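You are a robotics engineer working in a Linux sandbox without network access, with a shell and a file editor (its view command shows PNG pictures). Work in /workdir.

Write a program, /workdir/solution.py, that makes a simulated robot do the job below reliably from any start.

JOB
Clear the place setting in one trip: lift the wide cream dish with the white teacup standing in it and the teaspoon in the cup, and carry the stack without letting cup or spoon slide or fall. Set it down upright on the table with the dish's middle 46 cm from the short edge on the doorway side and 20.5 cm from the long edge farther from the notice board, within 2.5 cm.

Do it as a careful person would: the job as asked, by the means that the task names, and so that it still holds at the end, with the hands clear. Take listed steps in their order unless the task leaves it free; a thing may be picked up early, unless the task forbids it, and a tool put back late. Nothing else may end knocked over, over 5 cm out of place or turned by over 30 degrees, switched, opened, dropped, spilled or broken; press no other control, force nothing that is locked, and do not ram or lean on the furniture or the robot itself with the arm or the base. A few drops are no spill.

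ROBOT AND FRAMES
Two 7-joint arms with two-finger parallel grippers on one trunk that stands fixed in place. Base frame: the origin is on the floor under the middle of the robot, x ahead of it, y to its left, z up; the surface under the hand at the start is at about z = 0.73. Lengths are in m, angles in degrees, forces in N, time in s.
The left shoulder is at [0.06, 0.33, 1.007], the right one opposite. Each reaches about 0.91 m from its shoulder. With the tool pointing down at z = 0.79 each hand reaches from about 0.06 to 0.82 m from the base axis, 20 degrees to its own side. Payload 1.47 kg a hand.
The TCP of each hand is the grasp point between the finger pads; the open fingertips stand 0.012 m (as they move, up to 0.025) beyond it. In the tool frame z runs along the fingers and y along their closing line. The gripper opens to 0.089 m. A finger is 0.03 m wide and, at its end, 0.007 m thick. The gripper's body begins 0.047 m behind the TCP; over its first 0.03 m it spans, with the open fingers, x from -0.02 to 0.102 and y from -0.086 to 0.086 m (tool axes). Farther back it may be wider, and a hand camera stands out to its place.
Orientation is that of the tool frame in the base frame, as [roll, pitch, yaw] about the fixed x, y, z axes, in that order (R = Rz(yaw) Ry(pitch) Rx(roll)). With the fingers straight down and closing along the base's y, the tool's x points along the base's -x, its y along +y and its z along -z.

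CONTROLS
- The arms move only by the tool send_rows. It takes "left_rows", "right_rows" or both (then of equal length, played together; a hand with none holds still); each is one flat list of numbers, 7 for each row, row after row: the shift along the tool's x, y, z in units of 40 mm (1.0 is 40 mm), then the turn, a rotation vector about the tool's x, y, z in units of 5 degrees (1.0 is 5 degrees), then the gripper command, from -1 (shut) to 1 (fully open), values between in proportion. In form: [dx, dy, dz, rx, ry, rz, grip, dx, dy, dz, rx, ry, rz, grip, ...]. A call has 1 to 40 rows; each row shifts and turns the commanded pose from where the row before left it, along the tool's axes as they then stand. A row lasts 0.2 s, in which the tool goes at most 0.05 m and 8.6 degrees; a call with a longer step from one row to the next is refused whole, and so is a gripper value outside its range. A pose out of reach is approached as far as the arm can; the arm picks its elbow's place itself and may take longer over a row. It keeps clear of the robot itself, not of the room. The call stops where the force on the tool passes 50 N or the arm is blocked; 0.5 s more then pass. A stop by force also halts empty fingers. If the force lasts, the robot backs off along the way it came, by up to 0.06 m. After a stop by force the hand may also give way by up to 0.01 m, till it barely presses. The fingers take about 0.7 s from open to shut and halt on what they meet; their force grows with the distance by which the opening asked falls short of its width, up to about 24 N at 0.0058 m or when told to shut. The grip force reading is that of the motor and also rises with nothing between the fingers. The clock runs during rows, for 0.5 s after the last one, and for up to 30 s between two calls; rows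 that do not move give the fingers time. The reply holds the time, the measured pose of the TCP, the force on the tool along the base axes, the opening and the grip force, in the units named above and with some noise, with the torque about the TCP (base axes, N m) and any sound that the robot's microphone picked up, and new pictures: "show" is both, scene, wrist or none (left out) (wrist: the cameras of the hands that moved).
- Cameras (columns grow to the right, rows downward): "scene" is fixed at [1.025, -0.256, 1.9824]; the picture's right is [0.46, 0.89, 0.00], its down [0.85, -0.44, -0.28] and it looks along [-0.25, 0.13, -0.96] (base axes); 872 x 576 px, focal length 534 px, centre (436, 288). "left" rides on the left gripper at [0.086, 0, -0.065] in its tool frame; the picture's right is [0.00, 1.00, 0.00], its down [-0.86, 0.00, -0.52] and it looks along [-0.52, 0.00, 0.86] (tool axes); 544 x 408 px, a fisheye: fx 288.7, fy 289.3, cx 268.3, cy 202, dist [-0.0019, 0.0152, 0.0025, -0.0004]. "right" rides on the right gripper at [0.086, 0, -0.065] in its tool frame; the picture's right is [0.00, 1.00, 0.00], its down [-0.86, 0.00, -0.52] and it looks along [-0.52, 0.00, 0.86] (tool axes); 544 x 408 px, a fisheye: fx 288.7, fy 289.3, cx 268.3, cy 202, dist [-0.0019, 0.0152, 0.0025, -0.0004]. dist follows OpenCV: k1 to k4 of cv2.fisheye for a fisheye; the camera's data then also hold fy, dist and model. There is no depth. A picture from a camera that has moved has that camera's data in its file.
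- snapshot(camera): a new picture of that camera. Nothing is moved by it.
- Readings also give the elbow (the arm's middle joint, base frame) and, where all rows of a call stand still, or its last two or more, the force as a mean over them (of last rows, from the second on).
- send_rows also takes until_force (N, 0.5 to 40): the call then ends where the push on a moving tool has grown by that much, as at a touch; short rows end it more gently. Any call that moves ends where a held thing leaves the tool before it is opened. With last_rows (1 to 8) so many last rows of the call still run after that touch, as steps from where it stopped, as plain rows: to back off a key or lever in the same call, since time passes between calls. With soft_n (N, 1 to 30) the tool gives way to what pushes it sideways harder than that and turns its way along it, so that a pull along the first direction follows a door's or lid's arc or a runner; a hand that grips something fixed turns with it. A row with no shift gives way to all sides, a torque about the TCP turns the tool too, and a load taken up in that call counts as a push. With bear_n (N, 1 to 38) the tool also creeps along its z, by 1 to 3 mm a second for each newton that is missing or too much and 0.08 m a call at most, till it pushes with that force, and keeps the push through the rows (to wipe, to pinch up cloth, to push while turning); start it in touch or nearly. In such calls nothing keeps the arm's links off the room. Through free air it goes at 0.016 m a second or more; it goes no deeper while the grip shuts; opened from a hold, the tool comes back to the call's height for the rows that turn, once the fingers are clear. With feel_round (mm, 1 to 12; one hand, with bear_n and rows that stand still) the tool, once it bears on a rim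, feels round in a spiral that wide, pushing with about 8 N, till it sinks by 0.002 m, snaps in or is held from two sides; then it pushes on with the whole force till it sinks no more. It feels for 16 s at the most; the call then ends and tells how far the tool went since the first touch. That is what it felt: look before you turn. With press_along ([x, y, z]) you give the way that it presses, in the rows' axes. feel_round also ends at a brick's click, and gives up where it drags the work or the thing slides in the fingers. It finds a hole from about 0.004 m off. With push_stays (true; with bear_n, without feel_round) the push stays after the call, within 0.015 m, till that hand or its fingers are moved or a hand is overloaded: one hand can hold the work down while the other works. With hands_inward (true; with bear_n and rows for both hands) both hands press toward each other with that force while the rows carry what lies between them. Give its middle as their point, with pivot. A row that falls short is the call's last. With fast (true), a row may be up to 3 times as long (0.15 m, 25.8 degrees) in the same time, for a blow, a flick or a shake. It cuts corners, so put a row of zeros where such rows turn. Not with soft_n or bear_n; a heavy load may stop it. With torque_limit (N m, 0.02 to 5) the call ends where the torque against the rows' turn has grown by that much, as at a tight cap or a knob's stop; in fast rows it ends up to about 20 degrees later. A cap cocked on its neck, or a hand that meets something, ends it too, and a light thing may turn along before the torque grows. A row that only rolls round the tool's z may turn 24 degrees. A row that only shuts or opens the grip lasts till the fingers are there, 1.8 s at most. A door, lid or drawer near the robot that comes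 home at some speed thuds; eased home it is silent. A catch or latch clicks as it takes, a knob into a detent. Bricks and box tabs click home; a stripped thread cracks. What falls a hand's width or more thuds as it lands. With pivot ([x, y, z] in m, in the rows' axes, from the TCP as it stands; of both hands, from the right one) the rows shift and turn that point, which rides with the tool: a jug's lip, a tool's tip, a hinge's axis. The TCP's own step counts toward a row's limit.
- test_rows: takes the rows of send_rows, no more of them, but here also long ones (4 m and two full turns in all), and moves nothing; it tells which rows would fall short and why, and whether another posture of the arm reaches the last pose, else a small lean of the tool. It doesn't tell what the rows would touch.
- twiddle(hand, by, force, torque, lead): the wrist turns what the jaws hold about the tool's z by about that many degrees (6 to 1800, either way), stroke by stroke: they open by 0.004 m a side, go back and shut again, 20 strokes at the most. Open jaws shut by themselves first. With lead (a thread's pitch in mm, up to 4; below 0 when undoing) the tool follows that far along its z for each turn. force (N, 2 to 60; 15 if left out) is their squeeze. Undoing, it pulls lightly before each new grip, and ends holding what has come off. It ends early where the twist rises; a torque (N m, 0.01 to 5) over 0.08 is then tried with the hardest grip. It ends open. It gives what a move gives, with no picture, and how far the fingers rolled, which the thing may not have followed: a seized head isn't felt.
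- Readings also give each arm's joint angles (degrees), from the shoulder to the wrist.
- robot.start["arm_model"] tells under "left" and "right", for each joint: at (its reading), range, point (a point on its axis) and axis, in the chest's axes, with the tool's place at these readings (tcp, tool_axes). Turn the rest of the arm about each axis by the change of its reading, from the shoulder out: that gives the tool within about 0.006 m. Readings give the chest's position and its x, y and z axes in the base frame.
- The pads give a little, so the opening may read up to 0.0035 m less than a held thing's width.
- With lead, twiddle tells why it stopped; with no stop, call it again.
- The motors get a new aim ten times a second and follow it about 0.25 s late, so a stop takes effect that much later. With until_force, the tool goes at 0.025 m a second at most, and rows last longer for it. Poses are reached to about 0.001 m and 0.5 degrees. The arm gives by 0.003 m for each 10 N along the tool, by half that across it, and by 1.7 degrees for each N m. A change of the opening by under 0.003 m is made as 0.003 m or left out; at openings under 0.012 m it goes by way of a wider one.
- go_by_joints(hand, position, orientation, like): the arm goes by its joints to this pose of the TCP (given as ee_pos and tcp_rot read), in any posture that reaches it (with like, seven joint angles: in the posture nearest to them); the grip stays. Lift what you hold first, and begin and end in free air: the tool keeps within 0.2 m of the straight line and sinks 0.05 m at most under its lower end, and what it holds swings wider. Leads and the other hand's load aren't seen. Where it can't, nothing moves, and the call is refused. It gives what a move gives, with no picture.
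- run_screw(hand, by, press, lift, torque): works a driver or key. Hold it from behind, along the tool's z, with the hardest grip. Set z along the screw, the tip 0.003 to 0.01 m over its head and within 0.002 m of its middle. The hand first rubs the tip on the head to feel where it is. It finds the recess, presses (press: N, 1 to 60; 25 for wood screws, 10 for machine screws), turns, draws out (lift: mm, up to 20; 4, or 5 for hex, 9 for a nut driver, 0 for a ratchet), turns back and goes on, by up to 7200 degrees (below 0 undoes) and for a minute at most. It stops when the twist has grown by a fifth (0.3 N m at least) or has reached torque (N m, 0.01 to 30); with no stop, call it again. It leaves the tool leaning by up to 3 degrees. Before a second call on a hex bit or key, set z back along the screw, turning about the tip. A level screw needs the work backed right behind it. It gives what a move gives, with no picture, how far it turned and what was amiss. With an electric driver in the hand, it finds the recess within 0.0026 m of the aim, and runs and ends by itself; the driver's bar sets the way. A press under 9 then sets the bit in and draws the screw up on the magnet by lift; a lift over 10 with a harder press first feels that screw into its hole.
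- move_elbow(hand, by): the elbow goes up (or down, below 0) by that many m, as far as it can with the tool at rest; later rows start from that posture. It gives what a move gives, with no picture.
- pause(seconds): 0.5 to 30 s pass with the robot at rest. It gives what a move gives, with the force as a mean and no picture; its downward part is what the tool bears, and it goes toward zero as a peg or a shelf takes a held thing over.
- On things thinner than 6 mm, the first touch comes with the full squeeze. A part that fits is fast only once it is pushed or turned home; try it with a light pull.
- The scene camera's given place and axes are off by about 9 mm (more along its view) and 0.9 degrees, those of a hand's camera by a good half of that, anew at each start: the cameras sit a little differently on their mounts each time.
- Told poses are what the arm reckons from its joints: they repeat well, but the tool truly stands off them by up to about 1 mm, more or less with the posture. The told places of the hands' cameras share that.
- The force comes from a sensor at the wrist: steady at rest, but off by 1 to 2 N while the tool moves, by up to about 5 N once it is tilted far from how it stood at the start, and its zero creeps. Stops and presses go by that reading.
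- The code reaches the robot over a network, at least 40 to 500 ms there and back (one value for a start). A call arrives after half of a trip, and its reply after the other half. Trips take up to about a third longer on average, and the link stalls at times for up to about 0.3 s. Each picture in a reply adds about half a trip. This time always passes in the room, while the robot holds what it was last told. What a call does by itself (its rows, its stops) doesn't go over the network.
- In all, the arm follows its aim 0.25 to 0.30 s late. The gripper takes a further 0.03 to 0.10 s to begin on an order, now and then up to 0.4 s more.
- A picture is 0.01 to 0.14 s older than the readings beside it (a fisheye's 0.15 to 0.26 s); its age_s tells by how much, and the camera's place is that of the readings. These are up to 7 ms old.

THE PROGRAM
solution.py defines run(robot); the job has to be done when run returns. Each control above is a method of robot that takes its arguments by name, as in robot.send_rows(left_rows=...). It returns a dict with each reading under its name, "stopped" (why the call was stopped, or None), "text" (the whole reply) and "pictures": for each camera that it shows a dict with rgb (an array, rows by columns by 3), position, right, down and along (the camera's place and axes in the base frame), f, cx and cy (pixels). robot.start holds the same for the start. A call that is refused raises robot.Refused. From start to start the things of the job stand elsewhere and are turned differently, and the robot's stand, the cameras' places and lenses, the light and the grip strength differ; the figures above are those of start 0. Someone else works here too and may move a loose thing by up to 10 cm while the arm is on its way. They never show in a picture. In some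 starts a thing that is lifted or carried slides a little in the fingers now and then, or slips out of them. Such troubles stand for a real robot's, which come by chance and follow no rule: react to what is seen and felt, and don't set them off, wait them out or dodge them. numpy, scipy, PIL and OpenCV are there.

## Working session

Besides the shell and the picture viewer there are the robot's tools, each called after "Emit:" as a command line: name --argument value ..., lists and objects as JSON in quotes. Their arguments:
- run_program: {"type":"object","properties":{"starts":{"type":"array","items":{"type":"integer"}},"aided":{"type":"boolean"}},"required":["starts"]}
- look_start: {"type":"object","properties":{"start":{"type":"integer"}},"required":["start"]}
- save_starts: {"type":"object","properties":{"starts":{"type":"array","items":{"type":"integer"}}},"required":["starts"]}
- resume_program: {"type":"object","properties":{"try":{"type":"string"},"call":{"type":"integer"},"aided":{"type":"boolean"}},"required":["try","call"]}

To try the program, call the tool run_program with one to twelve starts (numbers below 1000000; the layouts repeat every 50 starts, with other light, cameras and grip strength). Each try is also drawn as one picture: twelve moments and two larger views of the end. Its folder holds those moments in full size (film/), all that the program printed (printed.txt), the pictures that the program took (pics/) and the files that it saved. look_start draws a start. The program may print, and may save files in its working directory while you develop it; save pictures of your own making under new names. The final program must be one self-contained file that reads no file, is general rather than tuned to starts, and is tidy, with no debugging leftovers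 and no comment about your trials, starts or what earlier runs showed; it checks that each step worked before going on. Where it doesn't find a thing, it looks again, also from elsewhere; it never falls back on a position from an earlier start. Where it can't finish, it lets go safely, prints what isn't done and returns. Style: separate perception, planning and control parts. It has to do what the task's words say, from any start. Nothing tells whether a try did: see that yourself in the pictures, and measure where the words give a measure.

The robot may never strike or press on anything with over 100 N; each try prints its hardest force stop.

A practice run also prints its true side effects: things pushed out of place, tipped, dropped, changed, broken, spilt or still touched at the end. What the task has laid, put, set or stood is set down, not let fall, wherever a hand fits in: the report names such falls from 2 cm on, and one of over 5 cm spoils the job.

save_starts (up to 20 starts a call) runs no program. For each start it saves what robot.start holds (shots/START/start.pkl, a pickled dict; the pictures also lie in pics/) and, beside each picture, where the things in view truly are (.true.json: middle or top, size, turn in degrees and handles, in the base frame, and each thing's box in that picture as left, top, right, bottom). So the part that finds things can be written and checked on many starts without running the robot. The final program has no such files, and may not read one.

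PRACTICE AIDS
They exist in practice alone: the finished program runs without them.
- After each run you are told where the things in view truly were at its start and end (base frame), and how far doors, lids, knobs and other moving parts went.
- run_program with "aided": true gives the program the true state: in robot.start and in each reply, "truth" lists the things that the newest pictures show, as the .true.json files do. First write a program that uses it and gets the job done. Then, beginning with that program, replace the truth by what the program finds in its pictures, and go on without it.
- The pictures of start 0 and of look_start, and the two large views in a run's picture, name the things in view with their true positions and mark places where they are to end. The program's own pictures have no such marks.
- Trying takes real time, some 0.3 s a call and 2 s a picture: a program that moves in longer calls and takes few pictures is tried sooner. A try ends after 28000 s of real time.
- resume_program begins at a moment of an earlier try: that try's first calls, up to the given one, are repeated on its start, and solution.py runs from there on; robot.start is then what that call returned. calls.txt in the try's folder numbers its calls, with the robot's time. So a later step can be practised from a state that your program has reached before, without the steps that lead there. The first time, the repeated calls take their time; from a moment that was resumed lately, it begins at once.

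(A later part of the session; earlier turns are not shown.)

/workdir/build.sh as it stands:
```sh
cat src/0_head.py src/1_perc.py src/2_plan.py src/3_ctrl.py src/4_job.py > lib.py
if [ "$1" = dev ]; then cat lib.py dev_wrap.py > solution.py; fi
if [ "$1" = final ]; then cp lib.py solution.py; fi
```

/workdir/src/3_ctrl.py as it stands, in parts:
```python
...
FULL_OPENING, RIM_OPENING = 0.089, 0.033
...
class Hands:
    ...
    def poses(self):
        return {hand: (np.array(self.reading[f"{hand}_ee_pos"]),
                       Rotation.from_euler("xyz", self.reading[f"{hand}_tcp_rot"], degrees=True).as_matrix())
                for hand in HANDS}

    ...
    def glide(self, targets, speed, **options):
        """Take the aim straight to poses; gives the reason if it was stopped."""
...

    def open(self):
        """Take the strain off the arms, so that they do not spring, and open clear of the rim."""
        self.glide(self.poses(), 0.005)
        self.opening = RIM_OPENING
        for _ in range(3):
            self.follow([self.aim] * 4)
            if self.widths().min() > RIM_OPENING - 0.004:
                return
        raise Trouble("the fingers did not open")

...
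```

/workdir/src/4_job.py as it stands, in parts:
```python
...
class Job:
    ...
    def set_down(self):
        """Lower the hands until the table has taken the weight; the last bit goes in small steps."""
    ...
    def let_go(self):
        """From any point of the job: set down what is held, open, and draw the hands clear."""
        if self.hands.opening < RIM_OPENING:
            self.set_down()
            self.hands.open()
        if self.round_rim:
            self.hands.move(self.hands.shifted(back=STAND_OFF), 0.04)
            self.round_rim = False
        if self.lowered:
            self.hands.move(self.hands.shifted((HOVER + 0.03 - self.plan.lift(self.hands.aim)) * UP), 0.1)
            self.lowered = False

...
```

```bash
cd /workdir && cut -c1-260 runs/018_start0/trace.txt; echo; cut -c1-260 runs/018_start4/trace.txt
```

```text
survey/swing                   t1.2 | l [0.4497, 0.1599, 1.0799] F[-0.5, -0.4, 0.5] w88.8 | r [0.5828, -0.2576, 0.996] F[0.0, 0.0, -0.1] w88.8 | ta  [0.612, 0.18, 0.752] 0| spo [0.574, 0.18, 0.795] 48 
survey/swing                   t2.7 | l [0.4496, 0.1599, 1.0799] F[-0.1, -0.1, 0.3] w88.8 | r [0.4495, -0.1594, 1.0806] F[0.0, 0.2, 0.2] w88.8 | ta  [0.612, 0.18, 0.752] 0| spo [0.574, 0.18, 0.795] 48 
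survey/look/look               t3.9 | l [0.4497, 0.1599, 1.0799] F[-0.2, -0.1, 0.6] w88.8 | r [0.4503, -0.1598, 1.0802] F[0.2, 0.0, -0.1] w88.8 | ta  [0.612, 0.18, 0.752] 0| spo [0.574, 0.18, 0.795] 48 
survey/swing                   t6.8 | l [0.6, 0.4203, 1.1196] F[0.2, 0.2, -0.2] w88.8 | r [0.4502, -0.1602, 1.08] F[0.1, 0.2, -0.1] w88.8 | ta  [0.612, 0.18, 0.752] 0| spo [0.574, 0.18, 0.795] 48 
survey/swing                   t8.2 | l [0.6003, 0.4194, 1.12] F[0.0, -0.2, -0.2] w88.8 | r [0.5293, -0.5015, 1.1195] F[-0.1, 0.1, -0.3] w88.8 | ta  [0.612, 0.18, 0.752] 0| spo [0.574, 0.18, 0.795] 48 
survey/look/look               t9.3 | l [0.6002, 0.4197, 1.1199] F[-0.1, -0.1, 0.1] w88.8 | r [0.5296, -0.5001, 1.12] F[-0.1, 0.1, 0.0] w88.8 | ta  [0.612, 0.18, 0.752] 0| spo [0.574, 0.18, 0.795] 48 
survey/swing                   t11.9 | l [0.3801, 0.25, 1.1198] F[-0.2, -0.2, 0.6] w88.8 | r [0.5297, -0.5002, 1.12] F[0.1, 0.1, 0.0] w88.8 | ta  [0.612, 0.18, 0.752] 0| spo [0.574, 0.18, 0.795] 48 
survey/swing                   t13.5 | l [0.3801, 0.2502, 1.1199] F[-0.1, -0.1, 0.2] w88.8 | r [0.3796, -0.36, 1.1198] F[0.0, 0.0, 0.3] w88.8 | ta  [0.612, 0.18, 0.752] 0| spo [0.574, 0.18, 0.795] 48 
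survey/look/look               t14.6 | l [0.3801, 0.2502, 1.1198] F[0.0, 0.1, 0.1] w88.8 | r [0.3801, -0.36, 1.1199] F[-0.1, 0.3, 0.3] w88.8 | ta  [0.612, 0.18, 0.752] 0| spo [0.574, 0.18, 0.795] 48 
hover/swing                    t23.1 | l [0.6455, 0.3356, 0.9762] F[-0.9, -0.1, -0.9] w88.8 | r [0.38, -0.3598, 1.12] F[0.0, 0.1, 0.1] w88.8 | ta  [0.612, 0.18, 0.752] 0| spo [0.574, 0.18, 0.795] 48 
hover/swing                    t29.5 | l [0.645, 0.3354, 0.9765] F[-0.5, 0.3, -1.5] w88.8 | r [0.5736, 0.0243, 0.9769] F[0.0, 0.3, 0.0] w88.8 | ta  [0.612, 0.18, 0.752] 0| spo [0.574, 0.18, 0.795] 48 
approach/look/look             t31.2 | l [0.645, 0.3354, 0.9766] F[-0.7, 0.4, -1.3] w32.8 | r [0.5737, 0.0243, 0.9769] F[-0.2, 0.2, 0.0] w32.8 | ta  [0.612, 0.18, 0.752] 0| spo [0.574, 0.18, 0.795] 48 
approach/move/glide            t34.5 | l [0.6478, 0.3358, 0.877] F[-0.8, 0.3, -1.2] w32.8 | r [0.5757, 0.0247, 0.8758] F[-0.1, 0.2, 0.2] w32.8 | ta  [0.612, 0.18, 0.752] 0| spo [0.574, 0.18, 0.795] 48 
approach/look/look             t35.6 | l [0.6477, 0.336, 0.8772] F[-1.0, 0.2, -1.6] w32.8 | r [0.5759, 0.0245, 0.876] F[-0.1, 0.2, 0.2] w32.8 | ta  [0.612, 0.18, 0.752] 0| spo [0.574, 0.18, 0.795] 48 
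approach/move/glide            t40.2 | l [0.6475, 0.3362, 0.8072] F[-0.9, 0.2, -1.7] w32.8 | r [0.5764, 0.0244, 0.8064] F[0.1, 0.2, 0.0] w32.8 | ta  [0.612, 0.18, 0.752] 0| spo [0.574, 0.18, 0.795] 48 
approach/look/look             t41.4 | l [0.6475, 0.3362, 0.8074] F[-0.9, 0.0, -1.6] w32.8 | r [0.5764, 0.0244, 0.8066] F[0.0, 0.1, 0.0] w32.8 | ta  [0.612, 0.18, 0.752] 0| spo [0.574, 0.18, 0.795] 48 
approach/move/glide            t45.3 | l [0.6371, 0.2905, 0.7802] F[-0.6, 0.5, -1.5] w32.8 | r [0.5864, 0.0713, 0.7782] F[0.0, 0.2, -0.1] w32.8 | ta  [0.612, 0.18, 0.752] 0| spo [0.574, 0.18, 0.795] 48 
approach/look/look             t46.4 | l [0.637, 0.2905, 0.7801] F[-0.8, 0.4, -1.4] w32.8 | r [0.5865, 0.0712, 0.7785] F[-0.1, 0.1, -0.2] w32.8 | ta  [0.612, 0.18, 0.752] 0| spo [0.574, 0.18, 0.795] 48 
pinch/shut                     t51.5 | l [0.6368, 0.2905, 0.7801] F[0.1, 1.4, -1.2] w9.2 | r [0.5868, 0.0718, 0.7795] F[-1.3, -0.4, 2.5] w10.1 | ta  [0.612, 0.18, 0.753] 0| spo [0.574, 0.18, 0.794] 48 
pinch/glide                    t53.6 | l [0.6367, 0.2907, 0.7803] F[1.3, 7.2, -1.3] w9.2 | r [0.5873, 0.0718, 0.7795] F[-5.0, -6.8, 3.7] w10.4 | ta  [0.612, 0.18, 0.753] 0| spo [0.575, 0.18, 0.794] 48 
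carry/bear                     t57.2 | l [0.6368, 0.29, 0.8176] F[1.7, 5.5, -6.0] w9.2 | r [0.5874, 0.0711, 0.8142] F[-2.7, -5.2, -2.7] w10.9 | ta  [0.612, 0.18, 0.789] 1| spo [0.575, 0.179, 0.83] 48 
carry/bear                     t61.0 | l [0.5989, 0.183, 0.8184] F[2.0, 5.8, -5.0] w9.2 | r [0.5393, -0.0336, 0.8155] F[-2.6, -4.9, -2.8] w10.9 | ta  [0.569, 0.074, 0.79] 1| spo [0.532, 0.075, 0.831] 48 
carry/bear                     t64.7 | l [0.5608, 0.0752, 0.8174] F[1.7, 5.6, -4.6] w9.2 | r [0.4904, -0.1382, 0.8151] F[-2.2, -4.9, -3.3] w10.4 | ta  [0.526, -0.032, 0.789] 1| spo [0.489, -0.029, 0.831] 48 
carry/bear                     t68.4 | l [0.5234, -0.0318, 0.8166] F[1.8, 6.2, -4.4] w9.2 | r [0.443, -0.2417, 0.8157] F[-2.9, -5.4, -3.5] w10.4 | ta  [0.483, -0.138, 0.789] 0| spo [0.446, -0.133, 0.831] 48 
carry/look/look                t69.5 | l [0.5234, -0.0318, 0.8166] F[1.9, 6.2, -4.7] w9.2 | r [0.4431, -0.2417, 0.8157] F[-3.0, -5.3, -3.8] w10.4 | ta  [0.483, -0.138, 0.789] 0| spo [0.446, -0.133, 0.831] 48 
carry/bear                     t71.1 | l [0.5245, -0.0324, 0.8168] F[2.0, 6.2, -5.0] w9.2 | r [0.4441, -0.2422, 0.8159] F[-2.8, -5.4, -3.7] w10.4 | ta  [0.484, -0.139, 0.789] 0| spo [0.448, -0.133, 0.831] 48 
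let_go/set_down/glide          t74.2 | l [0.5252, -0.032, 0.7832] F[1.9, 5.1, -4.3] w9.2 | r [0.4445, -0.2421, 0.7826] F[-2.3, -4.6, -3.6] w10.4 | ta  [0.485, -0.138, 0.756] 0| spo [0.448, -0.133, 0.797] 48 
let_go/set_down/glide          t75.8 | l [0.5248, -0.0321, 0.7811] F[2.3, 5.9, -4.4] w9.2 | r [0.4444, -0.2424, 0.7801] F[-3.2, -5.2, -3.4] w10.4 | ta  [0.485, -0.138, 0.753] 0| spo [0.448, -0.133, 0.795] 48 
let_go/set_down/glide          t77.3 | l [0.5249, -0.0322, 0.7802] F[2.0, 5.3, -3.3] w9.2 | r [0.4445, -0.2421, 0.7794] F[-3.4, -5.2, -0.6] w10.4 | ta  [0.485, -0.138, 0.753] 0| spo [0.448, -0.133, 0.794] 48 
let_go/set_down/glide          t78.8 | l [0.5253, -0.0323, 0.7801] F[1.4, 6.1, 0.6] w9.2 | r [0.4447, -0.242, 0.7794] F[-5.0, -5.2, 5.4] w10.4 | ta  [0.485, -0.138, 0.752] 0| spo [0.448, -0.133, 0.794] 48 
let_go/open/glide              t80.9 | l [0.525, -0.0322, 0.7801] F[-1.3, -0.4, 0.9] w9.2 | r [0.4448, -0.2422, 0.7791] F[-1.8, 2.2, 7.1] w9.5 | ta  [0.485, -0.138, 0.753] 0| spo [0.448, -0.133, 0.794] 48 
let_go/open                    t83.0 | l [0.5255, -0.0313, 0.7792] F[-0.8, 0.3, -1.4] w32.8 | r [0.4448, -0.2422, 0.7793] F[-0.1, 0.2, 0.1] w33.3 | ta  [0.485, -0.138, 0.752] 0| spo [0.448, -0.133, 0.794] 48 
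let_go/move/glide              t85.1 | l [0.5422, 0.0129, 0.8067] F[-1.2, 0.6, -1.3] w32.8 | r [0.4291, -0.2883, 0.8041] F[-0.2, 0.2, 0.0] w33.3 | ta  [0.485, -0.138, 0.752] 0| spo [0.448, -0.133, 0.794] 48 
let_go/move/glide              t86.2 | l [0.542, 0.0126, 0.8065] F[-1.0, 0.4, -1.5] w32.8 | r [0.4272, -0.2869, 0.8065] F[0.0, 0.2, -0.1] w33.3 | ta  [0.485, -0.138, 0.752] 0| spo [0.448, -0.133, 0.794] 48 
let_go/move/glide              t88.8 | l [0.5422, 0.0125, 0.979] F[-0.4, 0.3, -1.5] w32.8 | r [0.4267, -0.2868, 0.9787] F[0.1, 0.4, -0.3] w33.3 | ta  [0.485, -0.138, 0.752] 0| spo [0.448, -0.133, 0.794] 48 
look/look                      t89.9 | l [0.5424, 0.0124, 0.9792] F[-0.3, 0.5, -1.5] w32.8 | r [0.4268, -0.2866, 0.9783] F[0.3, 0.4, -0.3] w33.3 | ta  [0.485, -0.138, 0.752] 0| spo [0.448, -0.133, 0.794] 48 

survey/swing                   t1.1 | l [0.4504, 0.1597, 1.0801] F[0.0, -0.3, -0.1] w88.8 | r [0.4437, -0.1318, 1.0621] F[-0.1, 0.1, 0.0] w88.8 | ta  [0.686, 0.18, 0.752] 0| spo [0.648, 0.18, 0.795] 48 
survey/swing                   t2.1 | l [0.4497, 0.1604, 1.0804] F[-0.2, -0.3, 0.0] w88.8 | r [0.4498, -0.1597, 1.0798] F[-0.1, 0.2, -0.2] w88.8 | ta  [0.686, 0.18, 0.752] 0| spo [0.648, 0.18, 0.795] 48 
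survey/look/look               t3.1 | l [0.4497, 0.1603, 1.0804] F[-0.2, -0.2, -0.2] w88.8 | r [0.45, -0.1599, 1.0799] F[0.0, 0.2, -0.1] w88.8 | ta  [0.686, 0.18, 0.752] 0| spo [0.648, 0.18, 0.795] 48 
survey/swing                   t6.8 | l [0.6, 0.4196, 1.1203] F[-0.2, 0.3, -0.4] w88.8 | r [0.45, -0.16, 1.0799] F[-0.2, 0.4, 0.0] w88.8 | ta  [0.686, 0.18, 0.752] 0| spo [0.648, 0.18, 0.795] 48 
survey/swing                   t9.0 | l [0.5997, 0.4205, 1.1206] F[-0.3, -0.3, -0.1] w88.8 | r [0.5302, -0.499, 1.1195] F[-0.2, 0.4, 0.0] w88.8 | ta  [0.686, 0.18, 0.752] 0| spo [0.648, 0.18, 0.795] 48 
survey/look/look               t10.9 | l [0.5997, 0.4205, 1.1206] F[0.1, -0.5, -0.1] w88.8 | r [0.5304, -0.5001, 1.1195] F[-0.3, 0.4, -0.1] w88.8 | ta  [0.686, 0.18, 0.752] 0| spo [0.648, 0.18, 0.795] 48 
survey/swing                   t13.6 | l [0.3796, 0.2494, 1.1198] F[-0.2, 0.5, -0.2] w88.8 | r [0.5298, -0.5, 1.1204] F[-0.1, 0.4, -0.2] w88.8 | ta  [0.686, 0.18, 0.752] 0| spo [0.648, 0.18, 0.795] 48 
survey/swing                   t15.3 | l [0.3795, 0.2497, 1.1203] F[-0.2, -0.2, -0.3] w88.8 | r [0.3789, -0.3597, 1.1201] F[-0.2, 0.4, -0.2] w88.8 | ta  [0.686, 0.18, 0.752] 0| spo [0.648, 0.18, 0.795] 48 
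survey/look/look               t16.4 | l [0.3795, 0.2497, 1.1203] F[-0.2, 0.2, -0.1] w88.8 | r [0.3799, -0.3597, 1.1201] F[-0.1, 0.2, -0.1] w88.8 | ta  [0.686, 0.18, 0.752] 0| spo [0.648, 0.18, 0.795] 48 
hover/swing                    t24.9 | l [0.701, 0.3391, 0.977] F[-0.3, -0.5, -0.2] w88.8 | r [0.3801, -0.3595, 1.1201] F[-0.3, 0.5, -0.1] w88.8 | ta  [0.686, 0.18, 0.752] 0| spo [0.648, 0.18, 0.795] 48 
hover/swing                    t28.3 | l [0.7011, 0.3392, 0.9768] F[-0.4, -0.4, -0.5] w88.8 | r [0.6738, 0.0214, 0.9769] F[0.2, 0.4, -0.1] w88.8 | ta  [0.686, 0.18, 0.752] 0| spo [0.648, 0.18, 0.795] 48 
approach/look/look             t30.3 | l [0.7009, 0.3393, 0.9765] F[-0.2, -0.4, -0.3] w32.8 | r [0.6736, 0.0216, 0.9767] F[0.0, 0.0, 0.0] w33.2 | ta  [0.686, 0.18, 0.752] 0| spo [0.648, 0.18, 0.795] 48 
approach/move/glide            t33.6 | l [0.7004, 0.3371, 0.8764] F[-0.1, -0.2, -0.3] w32.8 | r [0.6727, 0.0188, 0.8761] F[-0.5, 0.3, 0.0] w33.2 | ta  [0.686, 0.18, 0.752] 0| spo [0.648, 0.18, 0.795] 48 
approach/look/look             t34.6 | l [0.7005, 0.3371, 0.8766] F[-0.1, -0.4, -0.7] w32.8 | r [0.6724, 0.0188, 0.8765] F[-0.1, 0.3, 0.0] w33.2 | ta  [0.686, 0.18, 0.752] 0| spo [0.648, 0.18, 0.795] 48 
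approach/move/glide            t39.2 | l [0.7011, 0.3366, 0.8062] F[-0.2, -0.2, 0.1] w32.8 | r [0.6725, 0.0178, 0.8065] F[0.1, 0.1, 0.0] w33.2 | ta  [0.686, 0.18, 0.752] 0| spo [0.648, 0.18, 0.795] 48 
approach/look/look             t40.3 | l [0.7011, 0.3366, 0.8063] F[-0.2, -0.3, 0.1] w32.8 | r [0.6725, 0.0181, 0.8066] F[0.1, 0.1, 0.0] w33.2 | ta  [0.686, 0.18, 0.752] 0| spo [0.648, 0.18, 0.795] 48 
approach/move/glide            t44.1 | l [0.6972, 0.2903, 0.7797] F[-0.1, -0.4, -0.3] w32.8 | r [0.6768, 0.0664, 0.7783] F[0.2, -0.1, 0.0] w33.2 | ta  [0.686, 0.18, 0.752] 0| spo [0.648, 0.18, 0.795] 48 
approach/look/look             t45.2 | l [0.6972, 0.2905, 0.7797] F[-0.4, -0.5, -0.4] w32.8 | r [0.6769, 0.0661, 0.7786] F[0.2, 0.0, 0.1] w33.2 | ta  [0.686, 0.18, 0.752] 0| spo [0.648, 0.18, 0.795] 48 
pinch/shut                     t50.2 | l [0.6961, 0.29, 0.7797] F[-1.2, 0.4, 1.4] w10.4 | r [0.6772, 0.067, 0.7803] F[-0.5, 0.6, 3.3] w9.6 | ta  [0.686, 0.18, 0.752] 0| spo [0.648, 0.18, 0.794] 48 
pinch/glide                    t52.3 | l [0.6962, 0.29, 0.7798] F[-0.3, 4.7, 0.1] w10.4 | r [0.6781, 0.0668, 0.7802] F[-3.6, -6.0, 4.9] w9.6 | ta  [0.687, 0.18, 0.753] 0| spo [0.649, 0.179, 0.794] 48 
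carry/bear                     t55.8 | l [0.6955, 0.2891, 0.8167] F[0.3, 3.7, -4.1] w10.0 | r [0.6773, 0.0659, 0.8138] F[-0.3, -3.8, -2.7] w10.4 | ta  [0.686, 0.179, 0.788] 1| spo [0.648, 0.178, 0.829] 48 
carry/bear                     t59.5 | l [0.661, 0.1805, 0.8178] F[0.1, 3.9, -3.9] w10.0 | r [0.6123, -0.0381, 0.8141] F[-0.6, -4.2, -4.1] w10.4 | ta  [0.636, 0.073, 0.788] 1| spo [0.599, 0.077, 0.83] 48 
carry/bear                     t63.2 | l [0.628, 0.0726, 0.8189] F[2.0, 7.0, -2.7] w9.6 | r [0.5463, -0.1413, 0.8142] F[-2.1, -7.2, -4.2] w8.0 | ta  [0.589, -0.03, 0.788] 2| spo [0.558, -0.024, 0.826] 43 
carry/bear                     t66.8 | l [0.5946, -0.0388, 0.8194] F[4.1, 8.2, -1.0] w9.6 | r [0.4811, -0.2403, 0.815] F[-4.4, -8.4, -5.7] w6.8 | ta  [0.543, -0.136, 0.788] 2| spo [0.514, -0.125, 0.826] 43 
carry/look/look                t67.9 | l [0.5946, -0.0388, 0.8193] F[4.4, 8.1, -1.0] w9.6 | r [0.481, -0.2403, 0.815] F[-4.5, -8.5, -5.8] w6.8 | ta  [0.543, -0.136, 0.788] 2| spo [0.514, -0.125, 0.826] 43 
carry/bear                     t70.7 | l [0.5874, -0.0407, 0.8196] F[4.5, 8.4, -2.1] w9.6 | r [0.4738, -0.2424, 0.8154] F[-4.8, -8.8, -5.3] w6.8 | ta  [0.536, -0.138, 0.788] 2| spo [0.506, -0.127, 0.826] 43 
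let_go/set_down/glide          t73.7 | l [0.5869, -0.0414, 0.7857] F[4.7, 6.8, -2.0] w9.6 | r [0.4735, -0.2429, 0.781] F[-4.4, -7.3, -5.0] w6.8 | ta  [0.535, -0.138, 0.754] 2| spo [0.506, -0.128, 0.792] 43 
let_go/set_down/glide          t75.2 | l [0.587, -0.0415, 0.7854] F[3.8, 8.5, 1.0] w9.6 | r [0.4736, -0.243, 0.7808] F[-5.7, -7.3, -0.4] w6.8 | ta  [0.535, -0.138, 0.754] 2| spo [0.506, -0.128, 0.792] 43 
let_go/open/glide              t77.9 | l [0.5883, -0.0425, 0.7866] F[-0.4, -0.7, -2.9] w8.8 | r [0.4745, -0.244, 0.7806] F[0.4, 0.2, -4.3] w6.8 | ta  [0.537, -0.14, 0.755] 3| spo [0.507, -0.129, 0.792] 43 
let_go/open                    t80.0 | l [0.5884, -0.0424, 0.7875] F[0.1, -0.4, -0.2] w33.2 | r [0.4746, -0.2442, 0.7806] F[0.3, 0.0, 0.2] w33.6 | ta  [0.538, -0.138, 0.752] 0| spo [0.509, -0.127, 0.791] 43 
let_go/move/glide              t82.1 | l [0.6114, 0.0003, 0.8143] F[-0.4, -0.8, -0.5] w33.2 | r [0.4505, -0.2862, 0.809] F[0.3, 0.1, 0.4] w33.6 | ta  [0.538, -0.138, 0.752] 0| spo [0.509, -0.127, 0.791] 43 
let_go/move/glide              t84.6 | l [0.6101, 0.0014, 0.9827] F[-0.2, -0.4, -0.6] w33.2 | r [0.4507, -0.2851, 0.978] F[0.0, 0.1, -0.1] w33.6 | ta  [0.538, -0.138, 0.752] 0| spo [0.509, -0.127, 0.791] 43 
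look/look                      t85.7 | l [0.6101, 0.0014, 0.9822] F[0.0, -0.5, -0.8] w33.2 | r [0.4508, -0.285, 0.9777] F[0.0, 0.1, -0.1] w33.6 | ta  [0.538, -0.138, 0.752] 0| spo [0.509, -0.127, 0.791] 43 
```

View /workdir/runs/018_start4/film.png

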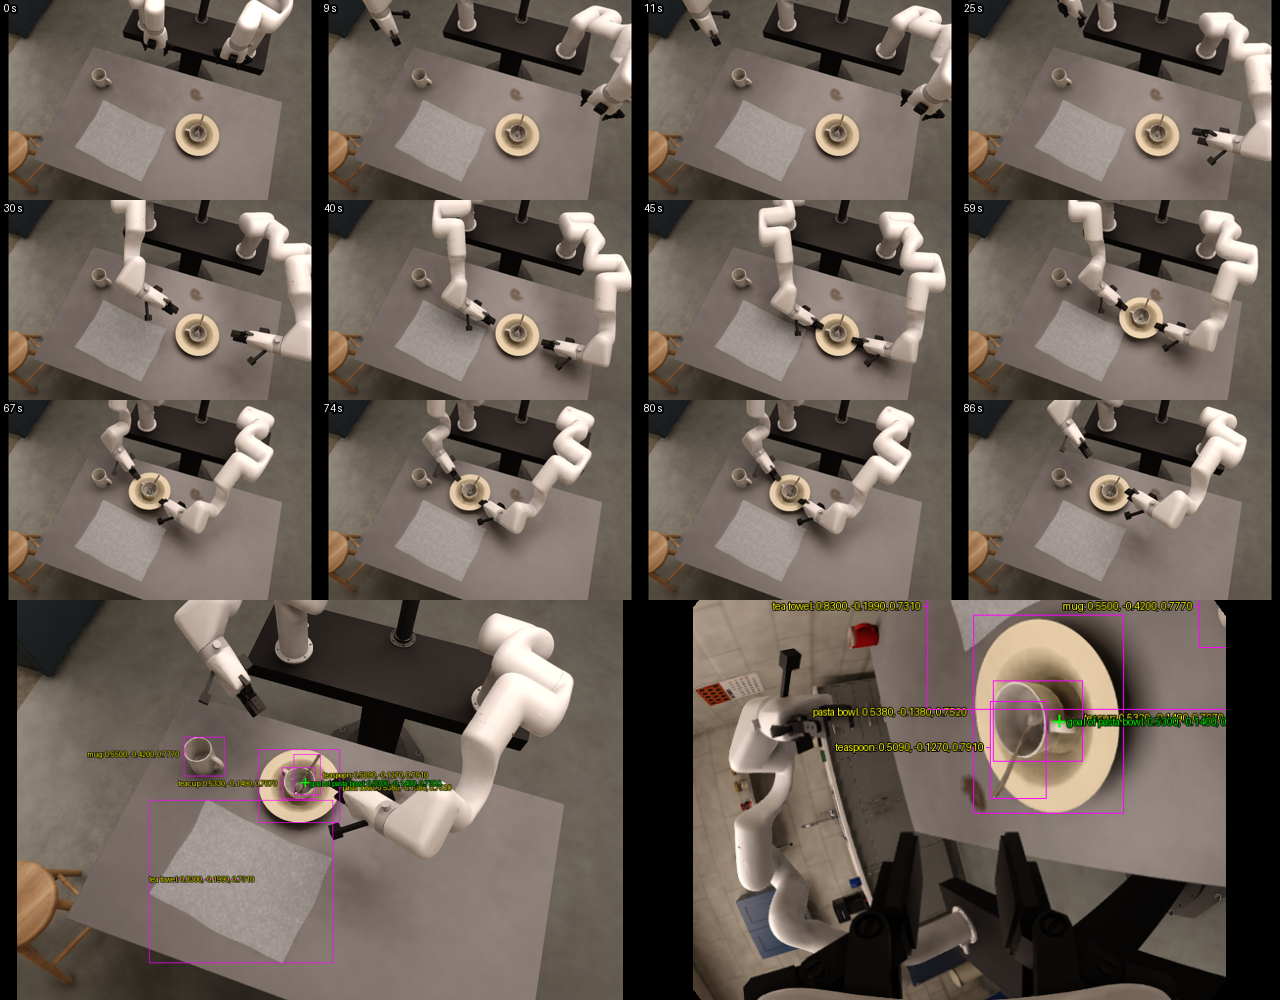

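```bash
cd /workdir && python3 - <<'E'
import re
p='src/3_ctrl.py'; s=open(p).read()
s=s.replace('''    def open(self):
        """Take the strain off the arms, so that they do not spring, and open clear of the rim."""
        self.glide(self.poses(), 0.005)
        self.opening = RIM_OPENING
''','''    def relax(self):
        """Take the strain off the arms, so that they do not spring when the fingers open."""
        self.glide(self.poses(), 0.005)

    def open(self):
        """Open the fingers clear of the rim."""
        self.opening = RIM_OPENING
''')
open(p,'w').write(s)
p='src/4_job.py'; s=open(p).read()
s=s.replace('''            self.set_down()
            self.hands.open()
''','''            self.set_down()
            self.hands.relax()
            self.set_down()
            self.hands.open()
''')
open(p,'w').write(s)
E
sh build.sh dev
```

```text
(no output)
```

Emit:
run_program --starts '[4,6,12,17,11,13]' --aided true

```text
start 4: the program ran to its end; ended at 87 s after 36 calls; force stops 0; side effects: none; picture: runs/019_start4/film.png
truly, at the start (base frame, m): pasta bowl middle [0.686, 0.18, 0.752], turned -90.0 degrees; canteen table top top [0.705, 0.0, 0.73], turned -90.0 degrees; teaspoon middle [0.648, 0.18, 0.795], turned 0.0 degrees; teacup middle [0.686, 0.168, 0.767], turned -90.0 degrees; mug middle [0.55, -0.42, 0.777], turned 82.0 degrees
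truly, at the end (base frame, m): pasta bowl middle [0.535, -0.139, 0.752], turned -113.0 degrees; canteen table top top [0.705, 0.0, 0.73], turned -90.0 degrees; teaspoon middle [0.506, -0.128, 0.791], turned -22.0 degrees; teacup middle [0.531, -0.15, 0.767], turned -113.0 degrees; mug middle [0.55, -0.42, 0.777], turned 82.0 degrees; tea towel middle [0.83, -0.199, 0.731], its own corners [[0.651, -0.386, 0.731], [0.951, -0.42, 0.731], [1.001, -0.021, 0.731], [0.702, 0.014, 0.731]], 100% lying open
The dish stands 0.1 cm from its place. Cup and spoon are in it. Done.

start 6: the program ran to its end; ended at 87 s after 35 calls; force stops 0; side effects: none; picture: runs/019_start6/film.png
truly, at the start (base frame, m): pasta bowl middle [0.709, 0.13, 0.752], turned -90.0 degrees; canteen table top top [0.755, -0.05, 0.73], turned -90.0 degrees; mug middle [0.6, -0.47, 0.777], turned 82.0 degrees; teaspoon middle [0.671, 0.13, 0.795], turned 0.0 degrees; teacup middle [0.709, 0.118, 0.767], turned -90.0 degrees; tea towel middle [0.88, -0.249, 0.731], its own corners [[0.701, -0.436, 0.731], [1.001, -0.471, 0.731], [1.051, -0.071, 0.731], [0.752, -0.037, 0.731]], 100% lying open
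truly, at the end (base frame, m): pasta bowl middle [0.587, -0.189, 0.752], turned -106.0 degrees; canteen table top top [0.755, -0.05, 0.73], turned -90.0 degrees; teaspoon middle [0.557, -0.181, 0.791], turned -16.0 degrees; teacup middle [0.584, -0.2, 0.767], turned -106.0 degrees; mug middle [0.6, -0.47, 0.777], turned 82.0 degrees; tea towel middle [0.88, -0.249, 0.731], its own corners [[0.701, -0.436, 0.731], [1.001, -0.471, 0.731], [1.051, -0.071, 0.731], [0.752, -0.037, 0.731]], 100% lying open
The dish stands 0.2 cm from its place. Cup and spoon are in it. Done.

start 12: the program ran to its end; ended at 92 s after 37 calls; force stops 0; side effects: none; picture: runs/019_start12/film.png
truly, at the start (base frame, m): pasta bowl middle [0.514, 0.18, 0.752], turned -90.0 degrees; canteen table top top [0.705, 0.0, 0.73], turned -90.0 degrees; teaspoon middle [0.476, 0.18, 0.795], turned 0.0 degrees; teacup middle [0.514, 0.168, 0.767], turned -90.0 degrees; mug middle [0.55, -0.42, 0.777], turned 82.0 degrees
truly, at the end (base frame, m): pasta bowl middle [0.537, -0.139, 0.752], turned -98.0 degrees; canteen table top top [0.705, 0.0, 0.73], turned -90.0 degrees; teaspoon middle [0.501, -0.134, 0.794], turned -7.0 degrees; teacup middle [0.536, -0.15, 0.767], turned -98.0 degrees; mug middle [0.55, -0.42, 0.777], turned 82.0 degrees; tea towel middle [0.83, -0.199, 0.731], its own corners [[0.651, -0.386, 0.731], [0.951, -0.421, 0.731], [1.001, -0.021, 0.731], [0.702, 0.013, 0.731]], 100% lying open
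The dish stands 0.1 cm from its place. Cup and spoon are in it. Done.

start 17: the program ran to its end; ended at 103 s after 36 calls; force stops 0; side effects: none; picture: runs/019_start17/film.png
truly, at the start (base frame, m): pasta bowl middle [0.65, 0.262, 0.752], turned -90.0 degrees; canteen table top top [0.755, 0.05, 0.73], turned -90.0 degrees; mug middle [0.6, -0.37, 0.777], turned 82.0 degrees; teaspoon middle [0.613, 0.262, 0.795], turned 0.0 degrees; teacup middle [0.65, 0.25, 0.767], turned -90.0 degrees
truly, at the end (base frame, m): pasta bowl middle [0.585, -0.088, 0.752], turned -97.0 degrees; canteen table top top [0.755, 0.05, 0.73], turned -90.0 degrees; teaspoon middle [0.554, -0.085, 0.791], turned -6.0 degrees; teacup middle [0.583, -0.1, 0.767], turned -97.0 degrees; mug middle [0.6, -0.37, 0.777], turned 82.0 degrees; tea towel middle [0.88, -0.149, 0.731], its own corners [[0.701, -0.336, 0.731], [1.001, -0.371, 0.731], [1.051, 0.029, 0.731], [0.752, 0.063, 0.731]], 100% lying open
The dish stands 0.0 cm from its place. Cup and spoon are in it. Done.

start 11: the program ran to its end; ended at 82 s after 36 calls; force stops 0; side effects: none; picture: runs/019_start11/film.png
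truly, at the start (base frame, m): pasta bowl middle [0.387, 0.18, 0.752], turned -90.0 degrees; canteen table top top [0.655, 0.0, 0.73], turned -90.0 degrees; teaspoon middle [0.349, 0.18, 0.795], turned 0.0 degrees; teacup middle [0.387, 0.168, 0.767], turned -90.0 degrees; mug middle [0.5, -0.42, 0.777], turned 82.0 degrees
truly, at the end (base frame, m): pasta bowl middle [0.485, -0.138, 0.752], turned -106.0 degrees; canteen table top top [0.655, 0.0, 0.73], turned -90.0 degrees; teaspoon middle [0.449, -0.128, 0.794], turned -16.0 degrees; teacup middle [0.481, -0.15, 0.767], turned -106.0 degrees; mug middle [0.5, -0.42, 0.777], turned 82.0 degrees; tea towel middle [0.78, -0.199, 0.731], its own corners [[0.601, -0.386, 0.731], [0.901, -0.42, 0.731], [0.951, -0.021, 0.731], [0.652, 0.014, 0.731]], 100% lying open
The dish stands 0.1 cm from its place. Cup and spoon are in it. Done.

start 13: the program ran to its end; ended at 91 s after 36 calls; force stops 0; side effects: none; picture: runs/019_start13/film.png
truly, at the start (base frame, m): pasta bowl middle [0.463, 0.18, 0.752], turned -90.0 degrees; canteen table top top [0.755, 0.0, 0.73], turned -90.0 degrees; teaspoon middle [0.425, 0.18, 0.795], turned 0.0 degrees; teacup middle [0.463, 0.168, 0.767], turned -90.0 degrees; mug middle [0.6, -0.42, 0.777], turned 82.0 degrees
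truly, at the end (base frame, m): pasta bowl middle [0.586, -0.14, 0.752], turned -99.0 degrees; canteen table top top [0.755, 0.0, 0.73], turned -90.0 degrees; teaspoon middle [0.556, -0.136, 0.791], turned -8.0 degrees; mug middle [0.6, -0.42, 0.777], turned 82.0 degrees; teacup middle [0.585, -0.152, 0.767], turned -99.0 degrees; tea towel middle [0.88, -0.199, 0.731], its own corners [[0.701, -0.386, 0.731], [1.001, -0.421, 0.731], [1.051, -0.021, 0.731], [0.752, 0.013, 0.731]], 100% lying open
The dish stands 0.2 cm from its place. Cup and spoon are in it. Done.
```

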